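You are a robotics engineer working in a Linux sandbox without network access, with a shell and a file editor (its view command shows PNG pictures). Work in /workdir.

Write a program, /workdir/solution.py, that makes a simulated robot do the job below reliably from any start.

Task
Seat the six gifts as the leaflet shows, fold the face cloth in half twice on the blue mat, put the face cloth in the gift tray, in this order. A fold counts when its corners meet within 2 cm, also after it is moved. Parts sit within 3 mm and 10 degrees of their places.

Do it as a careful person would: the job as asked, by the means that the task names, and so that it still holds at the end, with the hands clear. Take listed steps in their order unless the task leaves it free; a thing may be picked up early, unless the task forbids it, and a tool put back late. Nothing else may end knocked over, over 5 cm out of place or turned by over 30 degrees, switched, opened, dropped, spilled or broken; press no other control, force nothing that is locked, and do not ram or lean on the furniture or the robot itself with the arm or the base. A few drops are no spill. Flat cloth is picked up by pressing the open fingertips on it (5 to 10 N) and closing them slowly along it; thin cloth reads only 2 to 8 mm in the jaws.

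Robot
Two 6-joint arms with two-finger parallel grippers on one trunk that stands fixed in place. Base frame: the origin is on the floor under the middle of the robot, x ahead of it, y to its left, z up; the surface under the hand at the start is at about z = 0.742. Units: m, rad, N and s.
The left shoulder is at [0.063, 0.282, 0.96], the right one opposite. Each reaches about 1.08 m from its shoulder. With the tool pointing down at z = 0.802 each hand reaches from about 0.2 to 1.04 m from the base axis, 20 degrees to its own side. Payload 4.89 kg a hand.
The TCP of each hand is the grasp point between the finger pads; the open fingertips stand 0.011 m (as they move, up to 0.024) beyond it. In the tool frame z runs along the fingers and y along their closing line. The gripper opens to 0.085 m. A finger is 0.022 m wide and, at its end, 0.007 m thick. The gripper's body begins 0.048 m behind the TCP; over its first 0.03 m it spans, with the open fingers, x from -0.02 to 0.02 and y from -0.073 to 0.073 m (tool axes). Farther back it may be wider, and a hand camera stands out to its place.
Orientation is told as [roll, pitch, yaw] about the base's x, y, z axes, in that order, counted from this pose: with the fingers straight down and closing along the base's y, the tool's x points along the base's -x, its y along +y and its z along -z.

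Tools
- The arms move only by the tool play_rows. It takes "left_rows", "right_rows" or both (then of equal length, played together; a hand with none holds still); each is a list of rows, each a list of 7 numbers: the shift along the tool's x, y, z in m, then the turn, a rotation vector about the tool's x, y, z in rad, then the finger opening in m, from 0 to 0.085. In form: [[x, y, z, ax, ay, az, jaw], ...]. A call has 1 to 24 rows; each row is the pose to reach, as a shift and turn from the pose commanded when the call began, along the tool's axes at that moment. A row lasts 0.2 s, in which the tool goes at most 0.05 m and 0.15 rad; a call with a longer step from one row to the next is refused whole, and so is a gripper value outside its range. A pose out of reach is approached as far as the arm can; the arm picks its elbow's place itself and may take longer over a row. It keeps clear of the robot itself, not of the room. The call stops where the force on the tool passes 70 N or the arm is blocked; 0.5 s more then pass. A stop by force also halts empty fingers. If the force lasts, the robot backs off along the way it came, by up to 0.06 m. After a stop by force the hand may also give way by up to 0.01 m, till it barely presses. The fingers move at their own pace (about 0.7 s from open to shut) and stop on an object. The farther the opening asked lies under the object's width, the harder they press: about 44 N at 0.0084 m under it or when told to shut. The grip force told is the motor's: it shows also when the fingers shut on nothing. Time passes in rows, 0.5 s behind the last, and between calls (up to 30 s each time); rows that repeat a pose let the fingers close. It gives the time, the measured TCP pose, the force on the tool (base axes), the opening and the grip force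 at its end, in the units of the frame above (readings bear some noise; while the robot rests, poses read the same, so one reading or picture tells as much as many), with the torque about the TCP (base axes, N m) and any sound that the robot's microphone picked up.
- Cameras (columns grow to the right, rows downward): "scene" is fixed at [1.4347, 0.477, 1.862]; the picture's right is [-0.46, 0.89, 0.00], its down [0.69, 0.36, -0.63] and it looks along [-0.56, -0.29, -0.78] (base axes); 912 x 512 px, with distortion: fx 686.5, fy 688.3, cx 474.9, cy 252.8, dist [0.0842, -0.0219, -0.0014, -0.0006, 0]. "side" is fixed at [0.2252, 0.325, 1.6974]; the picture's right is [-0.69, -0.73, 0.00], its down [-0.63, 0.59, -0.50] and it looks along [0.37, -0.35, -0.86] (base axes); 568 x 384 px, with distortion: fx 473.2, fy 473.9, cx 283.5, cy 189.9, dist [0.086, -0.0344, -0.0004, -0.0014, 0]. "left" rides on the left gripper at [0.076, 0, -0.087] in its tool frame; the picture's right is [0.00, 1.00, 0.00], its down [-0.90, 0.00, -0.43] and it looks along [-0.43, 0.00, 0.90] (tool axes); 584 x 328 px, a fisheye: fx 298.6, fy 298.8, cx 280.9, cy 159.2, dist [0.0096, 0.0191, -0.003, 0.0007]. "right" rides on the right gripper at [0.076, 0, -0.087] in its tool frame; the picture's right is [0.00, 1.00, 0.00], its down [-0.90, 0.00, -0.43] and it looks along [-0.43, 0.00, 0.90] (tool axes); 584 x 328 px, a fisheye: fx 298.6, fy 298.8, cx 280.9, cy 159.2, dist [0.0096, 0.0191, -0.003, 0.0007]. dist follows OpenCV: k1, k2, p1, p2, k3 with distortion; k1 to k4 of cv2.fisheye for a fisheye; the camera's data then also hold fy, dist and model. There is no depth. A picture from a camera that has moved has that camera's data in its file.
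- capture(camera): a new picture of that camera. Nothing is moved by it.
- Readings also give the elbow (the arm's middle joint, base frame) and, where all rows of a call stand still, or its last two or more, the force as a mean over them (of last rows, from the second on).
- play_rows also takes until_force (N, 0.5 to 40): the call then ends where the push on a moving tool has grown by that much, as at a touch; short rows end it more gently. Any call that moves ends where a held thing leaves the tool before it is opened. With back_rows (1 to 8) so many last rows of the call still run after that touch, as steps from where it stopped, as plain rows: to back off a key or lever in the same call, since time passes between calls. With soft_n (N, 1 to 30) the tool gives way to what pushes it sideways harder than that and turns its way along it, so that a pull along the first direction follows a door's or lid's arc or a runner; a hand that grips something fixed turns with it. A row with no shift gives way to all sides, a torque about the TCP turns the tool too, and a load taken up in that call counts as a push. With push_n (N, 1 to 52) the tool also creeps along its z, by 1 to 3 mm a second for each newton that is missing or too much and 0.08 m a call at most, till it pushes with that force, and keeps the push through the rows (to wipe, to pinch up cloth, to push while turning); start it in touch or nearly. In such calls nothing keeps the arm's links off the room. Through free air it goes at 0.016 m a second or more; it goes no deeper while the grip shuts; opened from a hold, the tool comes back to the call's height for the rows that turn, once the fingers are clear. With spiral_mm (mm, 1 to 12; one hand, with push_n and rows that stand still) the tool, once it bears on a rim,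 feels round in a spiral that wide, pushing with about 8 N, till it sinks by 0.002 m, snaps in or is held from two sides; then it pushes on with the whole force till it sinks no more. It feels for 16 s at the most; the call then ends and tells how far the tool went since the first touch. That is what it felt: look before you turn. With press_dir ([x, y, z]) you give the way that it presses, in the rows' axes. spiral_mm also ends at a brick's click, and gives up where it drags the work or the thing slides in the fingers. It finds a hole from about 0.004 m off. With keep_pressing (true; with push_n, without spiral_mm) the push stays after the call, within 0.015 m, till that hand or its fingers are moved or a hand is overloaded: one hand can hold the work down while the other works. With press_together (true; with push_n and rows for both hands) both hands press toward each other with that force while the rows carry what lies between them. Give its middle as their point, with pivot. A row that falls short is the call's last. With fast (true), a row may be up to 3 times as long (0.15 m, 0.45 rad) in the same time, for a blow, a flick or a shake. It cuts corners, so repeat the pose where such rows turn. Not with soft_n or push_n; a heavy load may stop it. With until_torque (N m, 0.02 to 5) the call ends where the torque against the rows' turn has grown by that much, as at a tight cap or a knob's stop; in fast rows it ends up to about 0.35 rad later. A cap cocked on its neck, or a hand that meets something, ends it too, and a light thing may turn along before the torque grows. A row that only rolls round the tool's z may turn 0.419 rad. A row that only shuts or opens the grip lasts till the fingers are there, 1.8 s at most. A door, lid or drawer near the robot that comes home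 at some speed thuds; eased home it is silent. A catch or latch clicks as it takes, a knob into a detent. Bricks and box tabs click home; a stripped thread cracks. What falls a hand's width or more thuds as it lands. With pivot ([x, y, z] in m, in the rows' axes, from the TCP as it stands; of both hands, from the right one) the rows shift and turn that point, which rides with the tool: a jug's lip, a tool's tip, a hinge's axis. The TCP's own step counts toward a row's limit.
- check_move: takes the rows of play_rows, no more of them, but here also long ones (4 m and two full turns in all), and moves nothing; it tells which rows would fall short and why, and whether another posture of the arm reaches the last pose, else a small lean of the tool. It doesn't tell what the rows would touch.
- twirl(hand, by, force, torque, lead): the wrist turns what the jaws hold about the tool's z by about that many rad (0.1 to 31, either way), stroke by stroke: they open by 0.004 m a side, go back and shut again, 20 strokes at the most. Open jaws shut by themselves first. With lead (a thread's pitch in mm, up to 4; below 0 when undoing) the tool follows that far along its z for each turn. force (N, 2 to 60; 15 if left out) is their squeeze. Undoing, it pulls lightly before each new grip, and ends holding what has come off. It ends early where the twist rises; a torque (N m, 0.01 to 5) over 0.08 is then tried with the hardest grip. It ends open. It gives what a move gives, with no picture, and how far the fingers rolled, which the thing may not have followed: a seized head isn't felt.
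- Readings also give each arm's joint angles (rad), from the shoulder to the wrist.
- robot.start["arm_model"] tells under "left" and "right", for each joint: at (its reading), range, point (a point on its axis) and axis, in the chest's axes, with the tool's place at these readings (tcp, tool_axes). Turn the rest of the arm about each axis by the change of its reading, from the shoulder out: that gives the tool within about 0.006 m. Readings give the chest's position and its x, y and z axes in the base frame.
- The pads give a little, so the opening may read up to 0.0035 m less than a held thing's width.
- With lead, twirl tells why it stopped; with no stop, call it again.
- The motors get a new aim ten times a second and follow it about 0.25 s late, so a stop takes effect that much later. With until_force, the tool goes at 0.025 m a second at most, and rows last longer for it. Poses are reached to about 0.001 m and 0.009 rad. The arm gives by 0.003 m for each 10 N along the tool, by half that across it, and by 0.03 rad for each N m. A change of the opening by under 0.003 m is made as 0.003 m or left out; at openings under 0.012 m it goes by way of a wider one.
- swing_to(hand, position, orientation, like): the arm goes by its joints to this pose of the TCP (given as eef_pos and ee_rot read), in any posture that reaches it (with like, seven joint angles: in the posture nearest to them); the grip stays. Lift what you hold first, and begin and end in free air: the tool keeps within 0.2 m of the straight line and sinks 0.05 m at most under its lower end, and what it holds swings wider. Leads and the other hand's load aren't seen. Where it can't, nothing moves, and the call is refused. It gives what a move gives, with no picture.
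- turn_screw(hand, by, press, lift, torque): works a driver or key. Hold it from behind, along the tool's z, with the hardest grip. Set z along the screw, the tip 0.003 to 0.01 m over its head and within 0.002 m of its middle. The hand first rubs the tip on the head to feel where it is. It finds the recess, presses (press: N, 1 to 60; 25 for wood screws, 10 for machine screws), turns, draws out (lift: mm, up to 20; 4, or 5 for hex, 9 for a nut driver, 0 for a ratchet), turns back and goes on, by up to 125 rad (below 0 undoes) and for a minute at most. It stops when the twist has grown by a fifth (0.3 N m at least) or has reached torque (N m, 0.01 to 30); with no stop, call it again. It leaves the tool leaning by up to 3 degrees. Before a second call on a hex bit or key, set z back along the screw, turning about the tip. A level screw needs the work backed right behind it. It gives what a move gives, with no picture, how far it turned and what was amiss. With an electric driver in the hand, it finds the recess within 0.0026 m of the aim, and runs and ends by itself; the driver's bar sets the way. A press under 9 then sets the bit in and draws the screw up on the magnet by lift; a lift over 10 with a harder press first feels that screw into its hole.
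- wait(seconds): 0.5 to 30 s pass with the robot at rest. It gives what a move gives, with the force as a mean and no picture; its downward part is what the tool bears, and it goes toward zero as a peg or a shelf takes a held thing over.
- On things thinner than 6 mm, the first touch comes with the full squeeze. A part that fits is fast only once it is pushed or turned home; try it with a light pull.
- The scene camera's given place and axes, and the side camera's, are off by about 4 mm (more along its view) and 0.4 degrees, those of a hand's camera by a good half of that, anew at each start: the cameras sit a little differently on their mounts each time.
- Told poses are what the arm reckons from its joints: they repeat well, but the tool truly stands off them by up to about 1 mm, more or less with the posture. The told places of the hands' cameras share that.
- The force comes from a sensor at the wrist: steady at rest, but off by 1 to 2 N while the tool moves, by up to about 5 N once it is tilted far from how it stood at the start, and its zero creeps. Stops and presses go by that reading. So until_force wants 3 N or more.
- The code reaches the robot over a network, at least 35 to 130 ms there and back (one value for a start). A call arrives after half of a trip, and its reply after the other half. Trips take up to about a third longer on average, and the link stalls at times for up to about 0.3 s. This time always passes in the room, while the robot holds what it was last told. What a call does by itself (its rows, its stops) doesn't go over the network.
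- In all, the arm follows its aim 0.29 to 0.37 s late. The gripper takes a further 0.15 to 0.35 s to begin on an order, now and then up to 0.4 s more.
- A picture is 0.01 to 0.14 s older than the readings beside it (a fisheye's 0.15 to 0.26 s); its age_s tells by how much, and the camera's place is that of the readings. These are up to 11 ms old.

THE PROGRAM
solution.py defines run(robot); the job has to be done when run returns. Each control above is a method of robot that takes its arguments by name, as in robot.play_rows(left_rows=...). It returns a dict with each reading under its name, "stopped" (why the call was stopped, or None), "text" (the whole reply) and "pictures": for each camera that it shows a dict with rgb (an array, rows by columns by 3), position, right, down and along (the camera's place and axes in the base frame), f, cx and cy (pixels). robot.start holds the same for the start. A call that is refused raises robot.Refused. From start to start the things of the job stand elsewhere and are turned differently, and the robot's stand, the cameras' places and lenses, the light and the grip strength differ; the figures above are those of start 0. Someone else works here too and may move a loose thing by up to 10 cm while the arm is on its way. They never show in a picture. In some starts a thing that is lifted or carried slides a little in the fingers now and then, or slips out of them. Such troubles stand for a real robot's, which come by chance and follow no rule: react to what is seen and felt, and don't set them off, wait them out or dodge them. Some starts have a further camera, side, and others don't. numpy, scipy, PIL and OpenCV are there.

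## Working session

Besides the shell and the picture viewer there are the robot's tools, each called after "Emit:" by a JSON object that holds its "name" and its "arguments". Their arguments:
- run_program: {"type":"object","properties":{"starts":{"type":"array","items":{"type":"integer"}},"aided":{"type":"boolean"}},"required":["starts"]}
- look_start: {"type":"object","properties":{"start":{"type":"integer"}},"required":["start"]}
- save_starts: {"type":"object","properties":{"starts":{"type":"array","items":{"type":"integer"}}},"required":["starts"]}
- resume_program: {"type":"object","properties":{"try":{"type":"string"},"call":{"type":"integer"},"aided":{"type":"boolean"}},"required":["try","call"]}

Start 0 reads:
time: 0.0
left_eef_pos: [0.631, 0.2973, 1.0076]
left_ee_rot: [0.0, 0.0, 0.0]
left_ft_force: [0.0, 0.0, 0.0]
left_moment: [0.0, 0.0, 0.0]
left_width: 0.0852
left_grip_force: 0.0
left_joint angles: [-0.021, 0.229, 0.0, 1.665, 1.894, 1.571, -0.021]
left_elbow: [0.157, 0.415, 1.3741]
right_eef_pos: [0.5814, -0.2297, 1.0763]
right_ee_rot: [0.002, 0.0, 0.0]
right_ft_force: [0.0, 0.0, 0.0]
right_moment: [0.0, 0.0, 0.0]
right_width: 0.0852
right_grip_force: 0.0
right_joint angles: [0.106, 0.122, 0.0, 1.611, 1.733, 1.569, 0.105]
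right_elbow: [0.1111, -0.408, 1.382]
chest position: [0.0001, -0.0, 0.96]
chest axes: [[1.0, -0.0004, 0.0], [0.0004, 1.0, 0.0], [0.0, 0.0, 1.0]]
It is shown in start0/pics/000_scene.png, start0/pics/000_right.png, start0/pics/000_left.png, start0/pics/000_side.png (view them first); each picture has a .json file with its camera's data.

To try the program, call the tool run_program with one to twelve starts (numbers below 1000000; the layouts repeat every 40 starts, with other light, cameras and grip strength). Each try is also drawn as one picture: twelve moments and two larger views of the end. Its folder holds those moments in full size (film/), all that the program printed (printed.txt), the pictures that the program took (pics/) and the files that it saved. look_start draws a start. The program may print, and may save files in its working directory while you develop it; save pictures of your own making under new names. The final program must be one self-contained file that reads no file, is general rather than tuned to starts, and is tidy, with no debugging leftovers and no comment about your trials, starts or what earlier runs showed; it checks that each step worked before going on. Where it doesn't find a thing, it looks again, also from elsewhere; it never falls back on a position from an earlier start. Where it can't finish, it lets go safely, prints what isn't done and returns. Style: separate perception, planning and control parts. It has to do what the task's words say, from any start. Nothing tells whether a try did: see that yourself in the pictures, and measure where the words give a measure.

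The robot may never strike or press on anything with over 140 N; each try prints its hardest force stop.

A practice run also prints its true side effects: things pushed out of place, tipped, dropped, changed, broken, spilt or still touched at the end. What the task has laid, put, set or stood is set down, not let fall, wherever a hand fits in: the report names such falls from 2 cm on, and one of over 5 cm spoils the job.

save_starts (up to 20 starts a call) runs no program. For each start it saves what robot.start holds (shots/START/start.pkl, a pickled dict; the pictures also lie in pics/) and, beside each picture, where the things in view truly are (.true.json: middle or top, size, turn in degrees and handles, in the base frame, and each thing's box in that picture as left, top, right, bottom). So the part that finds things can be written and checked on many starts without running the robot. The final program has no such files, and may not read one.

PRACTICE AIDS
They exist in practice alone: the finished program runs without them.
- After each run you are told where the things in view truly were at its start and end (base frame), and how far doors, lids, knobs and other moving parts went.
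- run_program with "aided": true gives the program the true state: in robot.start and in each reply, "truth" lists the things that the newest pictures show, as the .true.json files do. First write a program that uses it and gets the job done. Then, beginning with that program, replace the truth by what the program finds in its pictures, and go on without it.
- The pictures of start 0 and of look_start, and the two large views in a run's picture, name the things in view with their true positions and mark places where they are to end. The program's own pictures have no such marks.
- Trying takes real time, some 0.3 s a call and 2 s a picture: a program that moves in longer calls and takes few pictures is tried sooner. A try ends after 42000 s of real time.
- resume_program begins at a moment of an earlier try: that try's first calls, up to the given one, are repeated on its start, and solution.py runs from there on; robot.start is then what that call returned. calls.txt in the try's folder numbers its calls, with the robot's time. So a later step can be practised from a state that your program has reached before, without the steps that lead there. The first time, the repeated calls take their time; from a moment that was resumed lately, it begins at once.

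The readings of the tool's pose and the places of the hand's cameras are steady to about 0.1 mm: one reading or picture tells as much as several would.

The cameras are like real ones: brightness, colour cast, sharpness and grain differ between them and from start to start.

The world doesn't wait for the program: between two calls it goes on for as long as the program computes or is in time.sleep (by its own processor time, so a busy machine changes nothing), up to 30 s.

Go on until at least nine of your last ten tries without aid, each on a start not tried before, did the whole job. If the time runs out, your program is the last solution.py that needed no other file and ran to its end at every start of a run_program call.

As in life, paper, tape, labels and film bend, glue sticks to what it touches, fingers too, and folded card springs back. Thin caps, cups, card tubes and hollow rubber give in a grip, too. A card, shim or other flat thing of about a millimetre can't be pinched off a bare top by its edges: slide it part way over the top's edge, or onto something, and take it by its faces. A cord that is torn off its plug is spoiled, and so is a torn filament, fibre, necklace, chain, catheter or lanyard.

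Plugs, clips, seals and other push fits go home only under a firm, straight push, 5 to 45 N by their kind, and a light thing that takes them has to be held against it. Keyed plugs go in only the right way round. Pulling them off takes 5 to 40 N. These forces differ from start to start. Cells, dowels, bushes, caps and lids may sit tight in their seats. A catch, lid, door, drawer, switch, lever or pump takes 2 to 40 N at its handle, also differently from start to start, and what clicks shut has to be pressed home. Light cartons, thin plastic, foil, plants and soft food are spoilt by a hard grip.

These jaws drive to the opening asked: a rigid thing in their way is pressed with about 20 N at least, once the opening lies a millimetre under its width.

```bash
cd /workdir; ls -laR . | head -50; for f in start0/pics/*.json; do echo $f; cat $f; echo; done; nproc; free -g; python3 -c "import cv2, numpy, scipy; print(cv2.__version__, numpy.__version__, scipy.__version__)"
```

```text
.:
total 16
drwxr-xr-x  4 agent agent 4096 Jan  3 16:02 .
drwxr-xr-x 22 root  root  4096 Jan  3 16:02 ..
drwxr-xr-x  2 agent agent 4096 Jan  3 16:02 pics
drwxr-xr-x  3 agent agent 4096 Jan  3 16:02 start0

./pics:
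total 8
drwxr-xr-x 2 agent agent 4096 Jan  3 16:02 .
drwxr-xr-x 4 agent agent 4096 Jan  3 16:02 ..

./start0:
total 12
drwxr-xr-x 3 agent agent 4096 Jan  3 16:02 .
drwxr-xr-x 4 agent agent 4096 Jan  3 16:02 ..
drwxr-xr-x 2 agent agent 4096 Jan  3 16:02 pics

./start0/pics:
total 1508
drwxr-xr-x 2 agent agent   4096 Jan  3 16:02 .
drwxr-xr-x 3 agent agent   4096 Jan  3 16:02 ..
-rw-r--r-- 1 agent agent    269 Jan  1  1970 000_left.json
-rw-r--r-- 1 agent agent 262777 Jan  1  1970 000_left.png
-rw-r--r-- 1 agent agent    269 Jan  1  1970 000_right.json
-rw-r--r-- 1 agent agent 295183 Jan  1  1970 000_right.png
-rw-r--r-- 1 agent agent    275 Jan  1  1970 000_scene.json
-rw-r--r-- 1 agent agent 614718 Jan  1  1970 000_scene.png
-rw-r--r-- 1 agent agent    277 Jan  1  1970 000_side.json
-rw-r--r-- 1 agent agent 332569 Jan  1  1970 000_side.png
start0/pics/000_left.json
{"position": [0.5548, 0.2969, 1.0945], "right": [0.0003, 1.0, -0.0004], "down": [0.9024, -0.0001, 0.431], "along": [0.431, -0.0005, -0.9024], "f": 298.6, "cx": 280.9, "cy": 159.2, "fy": 298.8, "dist": [0.0096, 0.0191, -0.003, 0.0007], "model": "fisheye", "age_s": 0.24}
start0/pics/000_right.json
{"position": [0.5054, -0.2297, 1.1642], "right": [-0.0, 1.0, 0.0014], "down": [0.9027, -0.0006, 0.4304], "along": [0.4304, 0.0013, -0.9027], "f": 298.6, "cx": 280.9, "cy": 159.2, "fy": 298.8, "dist": [0.0096, 0.0191, -0.003, 0.0007], "model": "fisheye", "age_s": 0.169}
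start0/pics/000_scene.json
{"position": [1.4347, 0.477, 1.862], "right": [-0.4645, 0.8856, 0.0], "down": [0.6887, 0.3612, -0.6287], "along": [-0.5567, -0.292, -0.7777], "f": 686.5, "cx": 474.9, "cy": 252.8, "fy": 688.3, "dist": [0.0842, -0.0219, -0.0014, -0.0006, 0], "model": "radial", "age_s": 0.095}
start0/pics/000_side.json
{"position": [0.2252, 0.325, 1.6974], "right": [-0.6867, -0.7269, 0.0], "down": [-0.6275, 0.5927, -0.5049], "along": [0.3671, -0.3467, -0.8632], "f": 473.2, "cx": 283.5, "cy": 189.9, "fy": 473.9, "dist": [0.086, -0.0344, -0.0004, -0.0014, 0], "model": "radial", "age_s": 0.088}
2
               total        used        free      shared  buff/cache   available
Mem:               3           0           3           0           0           3
Swap:              0           0           0
4.12.0 2.3.5 1.16.1
```

View /workdir/start0/pics/000_scene.png

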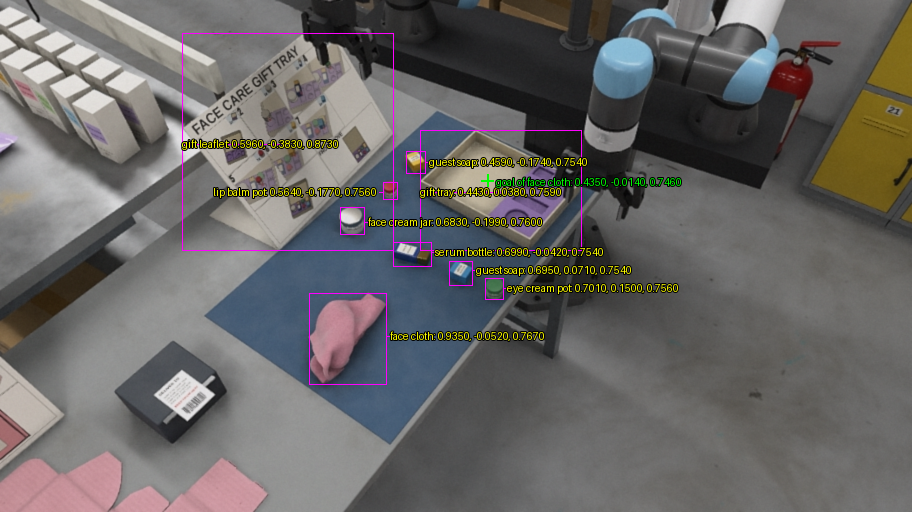

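View /workdir/start0/pics/000_side.png

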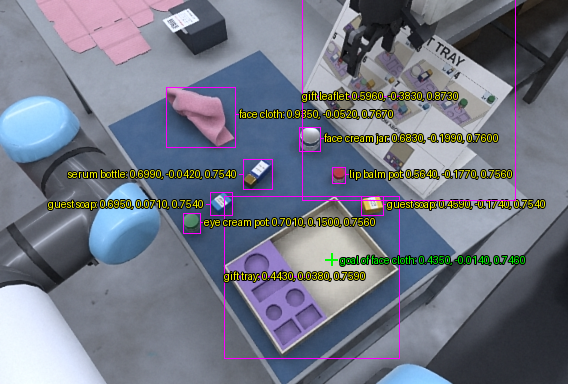

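View /workdir/start0/pics/000_left.png

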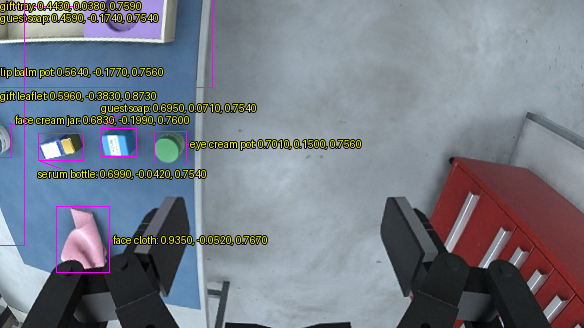

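View /workdir/start0/pics/000_right.png

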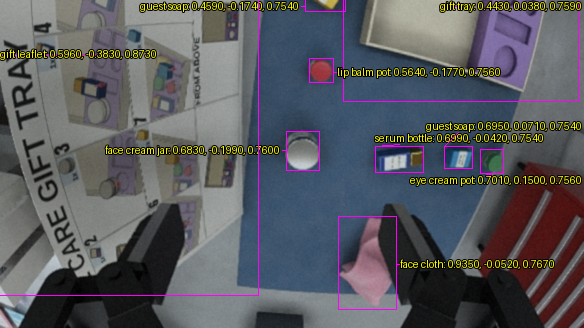

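Emit:
{"name": "save_starts", "arguments": {"starts": [0,1,2,3,4,5,6,7,8,9,10,11,12,13,14,15,16,17,18,19]}}

```text
shots/0: start.pkl, pics/000_scene.true.json, pics/000_right.true.json, pics/000_left.true.json, pics/000_side.true.json
shots/1: start.pkl, pics/000_scene.true.json, pics/000_right.true.json, pics/000_left.true.json, pics/000_side.true.json
shots/2: start.pkl, pics/000_scene.true.json, pics/000_right.true.json, pics/000_left.true.json, pics/000_side.true.json
shots/3: start.pkl, pics/000_scene.true.json, pics/000_right.true.json, pics/000_left.true.json, pics/000_side.true.json
shots/4: start.pkl, pics/000_scene.true.json, pics/000_right.true.json, pics/000_left.true.json, pics/000_side.true.json
shots/5: start.pkl, pics/000_scene.true.json, pics/000_right.true.json, pics/000_left.true.json, pics/000_side.true.json
shots/6: start.pkl, pics/000_scene.true.json, pics/000_right.true.json, pics/000_left.true.json, pics/000_side.true.json
shots/7: start.pkl, pics/000_scene.true.json, pics/000_right.true.json, pics/000_left.true.json, pics/000_side.true.json
shots/8: start.pkl, pics/000_scene.true.json, pics/000_right.true.json, pics/000_left.true.json, pics/000_side.true.json
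shots/9: start.pkl, pics/000_scene.true.json, pics/000_right.true.json, pics/000_left.true.json, pics/000_side.true.json
shots/10: start.pkl, pics/000_scene.true.json, pics/000_right.true.json, pics/000_left.true.json, pics/000_side.true.json
shots/11: start.pkl, pics/000_scene.true.json, pics/000_right.true.json, pics/000_left.true.json, pics/000_side.true.json
shots/12: start.pkl, pics/000_scene.true.json, pics/000_right.true.json, pics/000_left.true.json, pics/000_side.true.json
shots/13: start.pkl, pics/000_scene.true.json, pics/000_right.true.json, pics/000_left.true.json, pics/000_side.true.json
shots/14: start.pkl, pics/000_scene.true.json, pics/000_right.true.json, pics/000_left.true.json, pics/000_side.true.json
shots/15: start.pkl, pics/000_scene.true.json, pics/000_right.true.json, pics/000_left.true.json, pics/000_side.true.json
shots/16: start.pkl, pics/000_scene.true.json, pics/000_right.true.json, pics/000_left.true.json, pics/000_side.true.json
shots/17: start.pkl, pics/000_scene.true.json, pics/000_right.true.json, pics/000_left.true.json, pics/000_side.true.json
shots/18: start.pkl, pics/000_scene.true.json, pics/000_right.true.json, pics/000_left.true.json, pics/000_side.true.json
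shots/19: start.pkl, pics/000_scene.true.json, pics/000_right.true.json, pics/000_left.true.json, pics/000_side.true.json
```

```bash
cd /workdir; ls shots/0 shots/0/pics shots/1/pics; cat shots/0/pics/000_scene.true.json; echo; python3 -c "
import pickle
d=pickle.load(open('shots/0/start.pkl','rb'))
for k,v in d.items():
    if k=='pictures':
        for c,p in v.items(): print(c,{kk:(vv if kk!='rgb' else vv.shape) for kk,vv in p.items()})
    else: print(k,repr(v))
"
```

```text
shots/0:
pics
start.pkl

shots/0/pics:
000_left.json
000_left.png
000_left.true.json
000_right.json
000_right.png
000_right.true.json
000_scene.json
000_scene.png
000_scene.true.json
000_side.json
000_side.png
000_side.true.json

shots/1/pics:
000_left.json
000_left.png
000_left.true.json
000_right.json
000_right.png
000_right.true.json
000_scene.json
000_scene.png
000_scene.true.json
000_side.json
000_side.png
000_side.true.json
{"time_s": 0.0, "things": [{"name": "gift tray", "centre": [0.443, 0.038, 0.759], "size": [0.21, 0.29, 0.035], "yaw": 172.0, "tilt": 0, "foot_top_z": [0.742, 0.777], "box": [420, 130, 581, 250]}, {"name": "face cream jar", "centre": [0.683, -0.199, 0.76], "size": [0.048, 0.048, 0.036], "yaw": -101.0, "tilt": 0, "foot_top_z": [0.742, 0.778], "box": [340, 207, 364, 234]}, {"name": "serum bottle", "centre": [0.699, -0.042, 0.754], "size": [0.028, 0.075, 0.024], "yaw": 9.0, "tilt": 0, "foot_top_z": [0.742, 0.766], "box": [393, 242, 431, 266]}, {"name": "eye cream pot", "centre": [0.701, 0.15, 0.756], "size": [0.034, 0.034, 0.029], "yaw": -114.0, "tilt": 0, "foot_top_z": [0.742, 0.771], "box": [485, 278, 503, 299]}, {"name": "lip balm pot", "centre": [0.564, -0.177, 0.756], "size": [0.028, 0.028, 0.028], "yaw": 61.0, "tilt": 0, "foot_top_z": [0.742, 0.77], "box": [383, 182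, 397, 199]}, {"name": "guest soap", "centre": [0.459, -0.174, 0.754], "size": [0.03, 0.04, 0.025], "yaw": -32.0, "tilt": 0, "foot_top_z": [0.742, 0.767], "box": [406, 151, 425, 173]}, {"name": "guest soap", "centre": [0.695, 0.071, 0.754], "size": [0.03, 0.04, 0.025], "yaw": -1.0, "tilt": 0, "foot_top_z": [0.742, 0.767], "box": [449, 261, 472, 285]}, {"name": "face cloth", "centre": [0.935, -0.052, 0.767], "corners": [[0.819, -0.072, 0.745], [0.959, -0.112, 0.75], [1.02, -0.021, 0.765], [0.828, -0.027, 0.748]], "top_z": 0.803, "own_corners": [[1.011, -0.029, 0.745], [0.892, -0.06, 0.748], [0.819, -0.072, 0.745], [0.959, -0.112, 0.75]], "lies_open": 0.23, "box": [309, 293, 386, 384]}, {"name": "blue mat", "top": [0.664, -0.048, 0.742], "size": [0.744, 0.456], "yaw": 172.0}, {"name": "gift tray", "top": [0.435, -0.014, 0.746], "size": [0.198, 0.172], "yaw": 172.0}, {"name": "gift leaflet", "centre": [0.596, -0.383, 0.873], "size": [0.42, 0.193, 0.265], "yaw": 177.0, "tilt": 0, "foot_top_z": [0.74, 1.005], "box": [182, 33, 393, 250]}]}
stopped None
text 'time: 0.0\nleft_eef_pos: [0.631, 0.2973, 1.0076]\nleft_ee_rot: [0.0, 0.0, 0.0]\nleft_ft_force: [0.0, 0.0, 0.0]\nleft_moment: [0.0, 0.0, 0.0]\nleft_width: 0.0852\nleft_grip_force: 0.0\nleft_joint angles: [-0.021, 0.229, 0.0, 1.665, 1.894, 1.571, -0.021]\nleft_elbow: [0.157, 0.415, 1.3741]\nright_eef_pos: [0.5814, -0.2297, 1.0763]\nright_ee_rot: [0.002, 0.0, 0.0]\nright_ft_force: [0.0, 0.0, 0.0]\nright_moment: [0.0, 0.0, 0.0]\nright_width: 0.0852\nright_grip_force: 0.0\nright_joint angles: [0.106, 0.122, 0.0, 1.611, 1.733, 1.569, 0.105]\nright_elbow: [0.1111, -0.408, 1.382]\nchest position: [0.0001, -0.0, 0.96]\nchest axes: [[1.0, -0.0004, 0.0], [0.0004, 1.0, 0.0], [0.0, 0.0, 1.0]]'
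time 0.0
left_eef_pos [0.631, 0.2973, 1.0076]
left_ee_rot [0.0, 0.0, 0.0]
left_ft_force [0.0, 0.0, 0.0]
left_moment [0.0, 0.0, 0.0]
left_width 0.0852
left_grip_force 0.0
left_joint angles [-0.021, 0.229, 0.0, 1.665, 1.894, 1.571, -0.021]
left_elbow [0.157, 0.415, 1.3741]
right_eef_pos [0.5814, -0.2297, 1.0763]
right_ee_rot [0.002, 0.0, 0.0]
right_ft_force [0.0, 0.0, 0.0]
right_moment [0.0, 0.0, 0.0]
right_width 0.0852
right_grip_force 0.0
right_joint angles [0.106, 0.122, 0.0, 1.611, 1.733, 1.569, 0.105]
right_elbow [0.1111, -0.408, 1.382]
chest position [0.0001, -0.0, 0.96]
chest axes [[1.0, -0.0004, 0.0], [0.0004, 1.0, 0.0], [0.0, 0.0, 1.0]]
scene {'position': array([1.4347, 0.477 , 1.862 ]), 'right': array([-0.4645,  0.8856,  0.    ]), 'down': array([ 0.6887,  0.3612, -0.6287]), 'along': array([-0.5567, -0.292 , -0.7777]), 'f': 686.5, 'cx': 474.9, 'cy': 252.8, 'fy': 688.3, 'dist': array([ 0.0842, -0.0219, -0.0014, -0.0006,  0.    ]), 'model': 'radial', 'age_s': 0.095, 'rgb': (512, 912, 3)}
right {'position': array([ 0.5054, -0.2297,  1.1642]), 'right': array([-0.    ,  1.    ,  0.0014]), 'down': array([ 9.027e-01, -6.000e-04,  4.304e-01]), 'along': array([ 0.4304,  0.0013, -0.9027]), 'f': 298.6, 'cx': 280.9, 'cy': 159.2, 'fy': 298.8, 'dist': array([ 0.0096,  0.0191, -0.003 ,  0.0007]), 'model': 'fisheye', 'age_s': 0.169, 'rgb': (328, 584, 3)}
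left {'position': array([0.5548, 0.2969, 1.0945]), 'right': array([ 3.e-04,  1.e+00, -4.e-04]), 'down': array([ 9.024e-01, -1.000e-04,  4.310e-01]), 'along': array([ 4.310e-01, -5.000e-04, -9.024e-01]), 'f': 298.6, 'cx': 280.9, 'cy': 159.2, 'fy': 298.8, 'dist': array([ 0.0096,  0.0191, -0.003 ,  0.0007]), 'model': 'fisheye', 'age_s': 0.24, 'rgb': (328, 584, 3)}
side {'position': array([0.2252, 0.325 , 1.6974]), 'right': array([-0.6867, -0.7269,  0.    ]), 'down': array([-0.6275,  0.5927, -0.5049]), 'along': array([ 0.3671, -0.3467, -0.8632]), 'f': 473.2, 'cx': 283.5, 'cy': 189.9, 'fy': 473.9, 'dist': array([ 0.086 , -0.0344, -0.0004, -0.0014,  0.    ]), 'model': 'radial', 'age_s': 0.088, 'rgb': (384, 568, 3)}
arm_model {'left': {'at': [-0.02059, 0.22916, 0.0, 1.66435, 1.89368, 1.5708, -0.02059], 'range': [[-2.96706, 2.96706], [-1.65806, 1.95477], [0.0, 0.0], [0.03491, 2.86234], [-1.15192, 4.76475], [-2.96706, 2.96706], [-3.05433, 3.05433]], 'point': [[0.06, 0.42, 0.0], [0.0628, 0.282, 0.0], [0.0628, 0.282, 0.0], [0.1567, 0.415, 0.4139], [0.5284, 0.4226, 0.2896], [0.531, 0.2957, 0.2896], [0.631, 0.2977, 0.1896]], 'axis': [[0.0, 0.0, -1.0], [-0.0206, 0.9998, 0.0], [0.0, 0.0, 0.0], [-0.0206, 0.9998, 0.0], [0.0206, -0.9998, 0.0], [0.9998, 0.0206, 0.0002], [-0.0002, 0.0, 1.0]], 'slides': [False, False, False, False, False, False, False], 'tcp': [0.631, 0.2977, 0.0476], 'tool_axes': [[-1.0, 0.0001, -0.0002], [0.0001, 1.0, 0.0], [0.0002, 0.0, -1.0]]}, 'right': {'at': [0.10594, 0.12252, 0.0, 1.61076, 1.73276, 1.56888, 0.10559], 'range': [[-2.96706, 2.96706], [-1.65806, 1.95477], [0.0, 0.0], [0.03491, 2.86234], [-1.15192, 4.76475], [-2.96706, 2.96706], [-3.05433, 3.05433]], 'point': [[0.06, -0.42, 0.0], [0.0454, -0.2828, 0.0], [0.0454, -0.2828, 0.0], [0.1109, -0.4076, 0.4218], [0.4956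, -0.3667, 0.3584], [0.4822, -0.2404, 0.3584], [0.5815, -0.2296, 0.2584]], 'axis': [[0.0, 0.0, 1.0], [-0.1057, 0.9944, 0.0], [0.0, 0.0, 0.0], [-0.1057, 0.9944, 0.0], [0.1057, -0.9944, 0.0], [-0.9944, -0.1057, 0.0005], [-0.0007, 0.0019, -1.0]], 'slides': [False, False, False, False, False, False, False], 'tcp': [0.5814, -0.2293, 0.1163], 'tool_axes': [[-1.0, -0.0004, 0.0007], [-0.0004, 1.0, 0.0019], [-0.0007, 0.0019, -1.0]]}}
```

Emit:
{"name": "save_starts", "arguments": {"starts": [20,21,22,23,24,25,26,27,28,29,30,31,32,33,34,35,36,37,38,39]}}

```text
shots/20: start.pkl, pics/000_scene.true.json, pics/000_right.true.json, pics/000_left.true.json, pics/000_side.true.json
shots/21: start.pkl, pics/000_scene.true.json, pics/000_right.true.json, pics/000_left.true.json, pics/000_side.true.json
shots/22: start.pkl, pics/000_scene.true.json, pics/000_right.true.json, pics/000_left.true.json, pics/000_side.true.json
shots/23: start.pkl, pics/000_scene.true.json, pics/000_right.true.json, pics/000_left.true.json, pics/000_side.true.json
shots/24: start.pkl, pics/000_scene.true.json, pics/000_right.true.json, pics/000_left.true.json, pics/000_side.true.json
shots/25: start.pkl, pics/000_scene.true.json, pics/000_right.true.json, pics/000_left.true.json, pics/000_side.true.json
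shots/26: start.pkl, pics/000_scene.true.json, pics/000_right.true.json, pics/000_left.true.json, pics/000_side.true.json
shots/27: start.pkl, pics/000_scene.true.json, pics/000_right.true.json, pics/000_left.true.json, pics/000_side.true.json
shots/28: start.pkl, pics/000_scene.true.json, pics/000_right.true.json, pics/000_left.true.json, pics/000_side.true.json
shots/29: start.pkl, pics/000_scene.true.json, pics/000_right.true.json, pics/000_left.true.json, pics/000_side.true.json
shots/30: start.pkl, pics/000_scene.true.json, pics/000_right.true.json, pics/000_left.true.json, pics/000_side.true.json
shots/31: start.pkl, pics/000_scene.true.json, pics/000_right.true.json, pics/000_left.true.json, pics/000_side.true.json
shots/32: start.pkl, pics/000_scene.true.json, pics/000_right.true.json, pics/000_left.true.json, pics/000_side.true.json
shots/33: start.pkl, pics/000_scene.true.json, pics/000_right.true.json, pics/000_left.true.json, pics/000_side.true.json
shots/34: start.pkl, pics/000_scene.true.json, pics/000_right.true.json, pics/000_left.true.json, pics/000_side.true.json
shots/35: start.pkl, pics/000_scene.true.json, pics/000_right.true.json, pics/000_left.true.json, pics/000_side.true.json
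shots/36: start.pkl, pics/000_scene.true.json, pics/000_right.true.json, pics/000_left.true.json, pics/000_side.true.json
shots/37: start.pkl, pics/000_scene.true.json, pics/000_right.true.json, pics/000_left.true.json, pics/000_side.true.json
shots/38: start.pkl, pics/000_scene.true.json, pics/000_right.true.json, pics/000_left.true.json, pics/000_side.true.json
shots/39: start.pkl, pics/000_scene.true.json, pics/000_right.true.json, pics/000_left.true.json, pics/000_side.true.json
```

```bash
cd /workdir; mkdir -p v; cat > montage.py <<'E'
import sys, cv2, numpy as np
def montage(ims, cols, out, labels=None):
    h=max(i.shape[0] for i in ims); w=max(i.shape[1] for i in ims)
    rows=(len(ims)+cols-1)//cols
    M=np.zeros((rows*h,cols*w,3),np.uint8)
    for k,i in enumerate(ims):
        if i.ndim==2: i=np.dstack([i]*3)
        r,c=divmod(k,cols); M[r*h:r*h+i.shape[0],c*w:c*w+i.shape[1]]=i
        if labels: cv2.putText(M,str(labels[k]),(c*w+4,r*h+18),cv2.FONT_HERSHEY_SIMPLEX,0.6,(0,255,255),2)
    cv2.imwrite(out,M)
E
python3 -c "
from montage import *
import pickle
for b in range(2):
    S=range(b*6,b*6+6)
    montage([pickle.load(open(f'shots/{s}/start.pkl','rb'))['pictures']['scene']['rgb'][:,:,::-1] for s in S],2,f'v/m{b}.png',list(S))
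"
```

```text
(no output)
```

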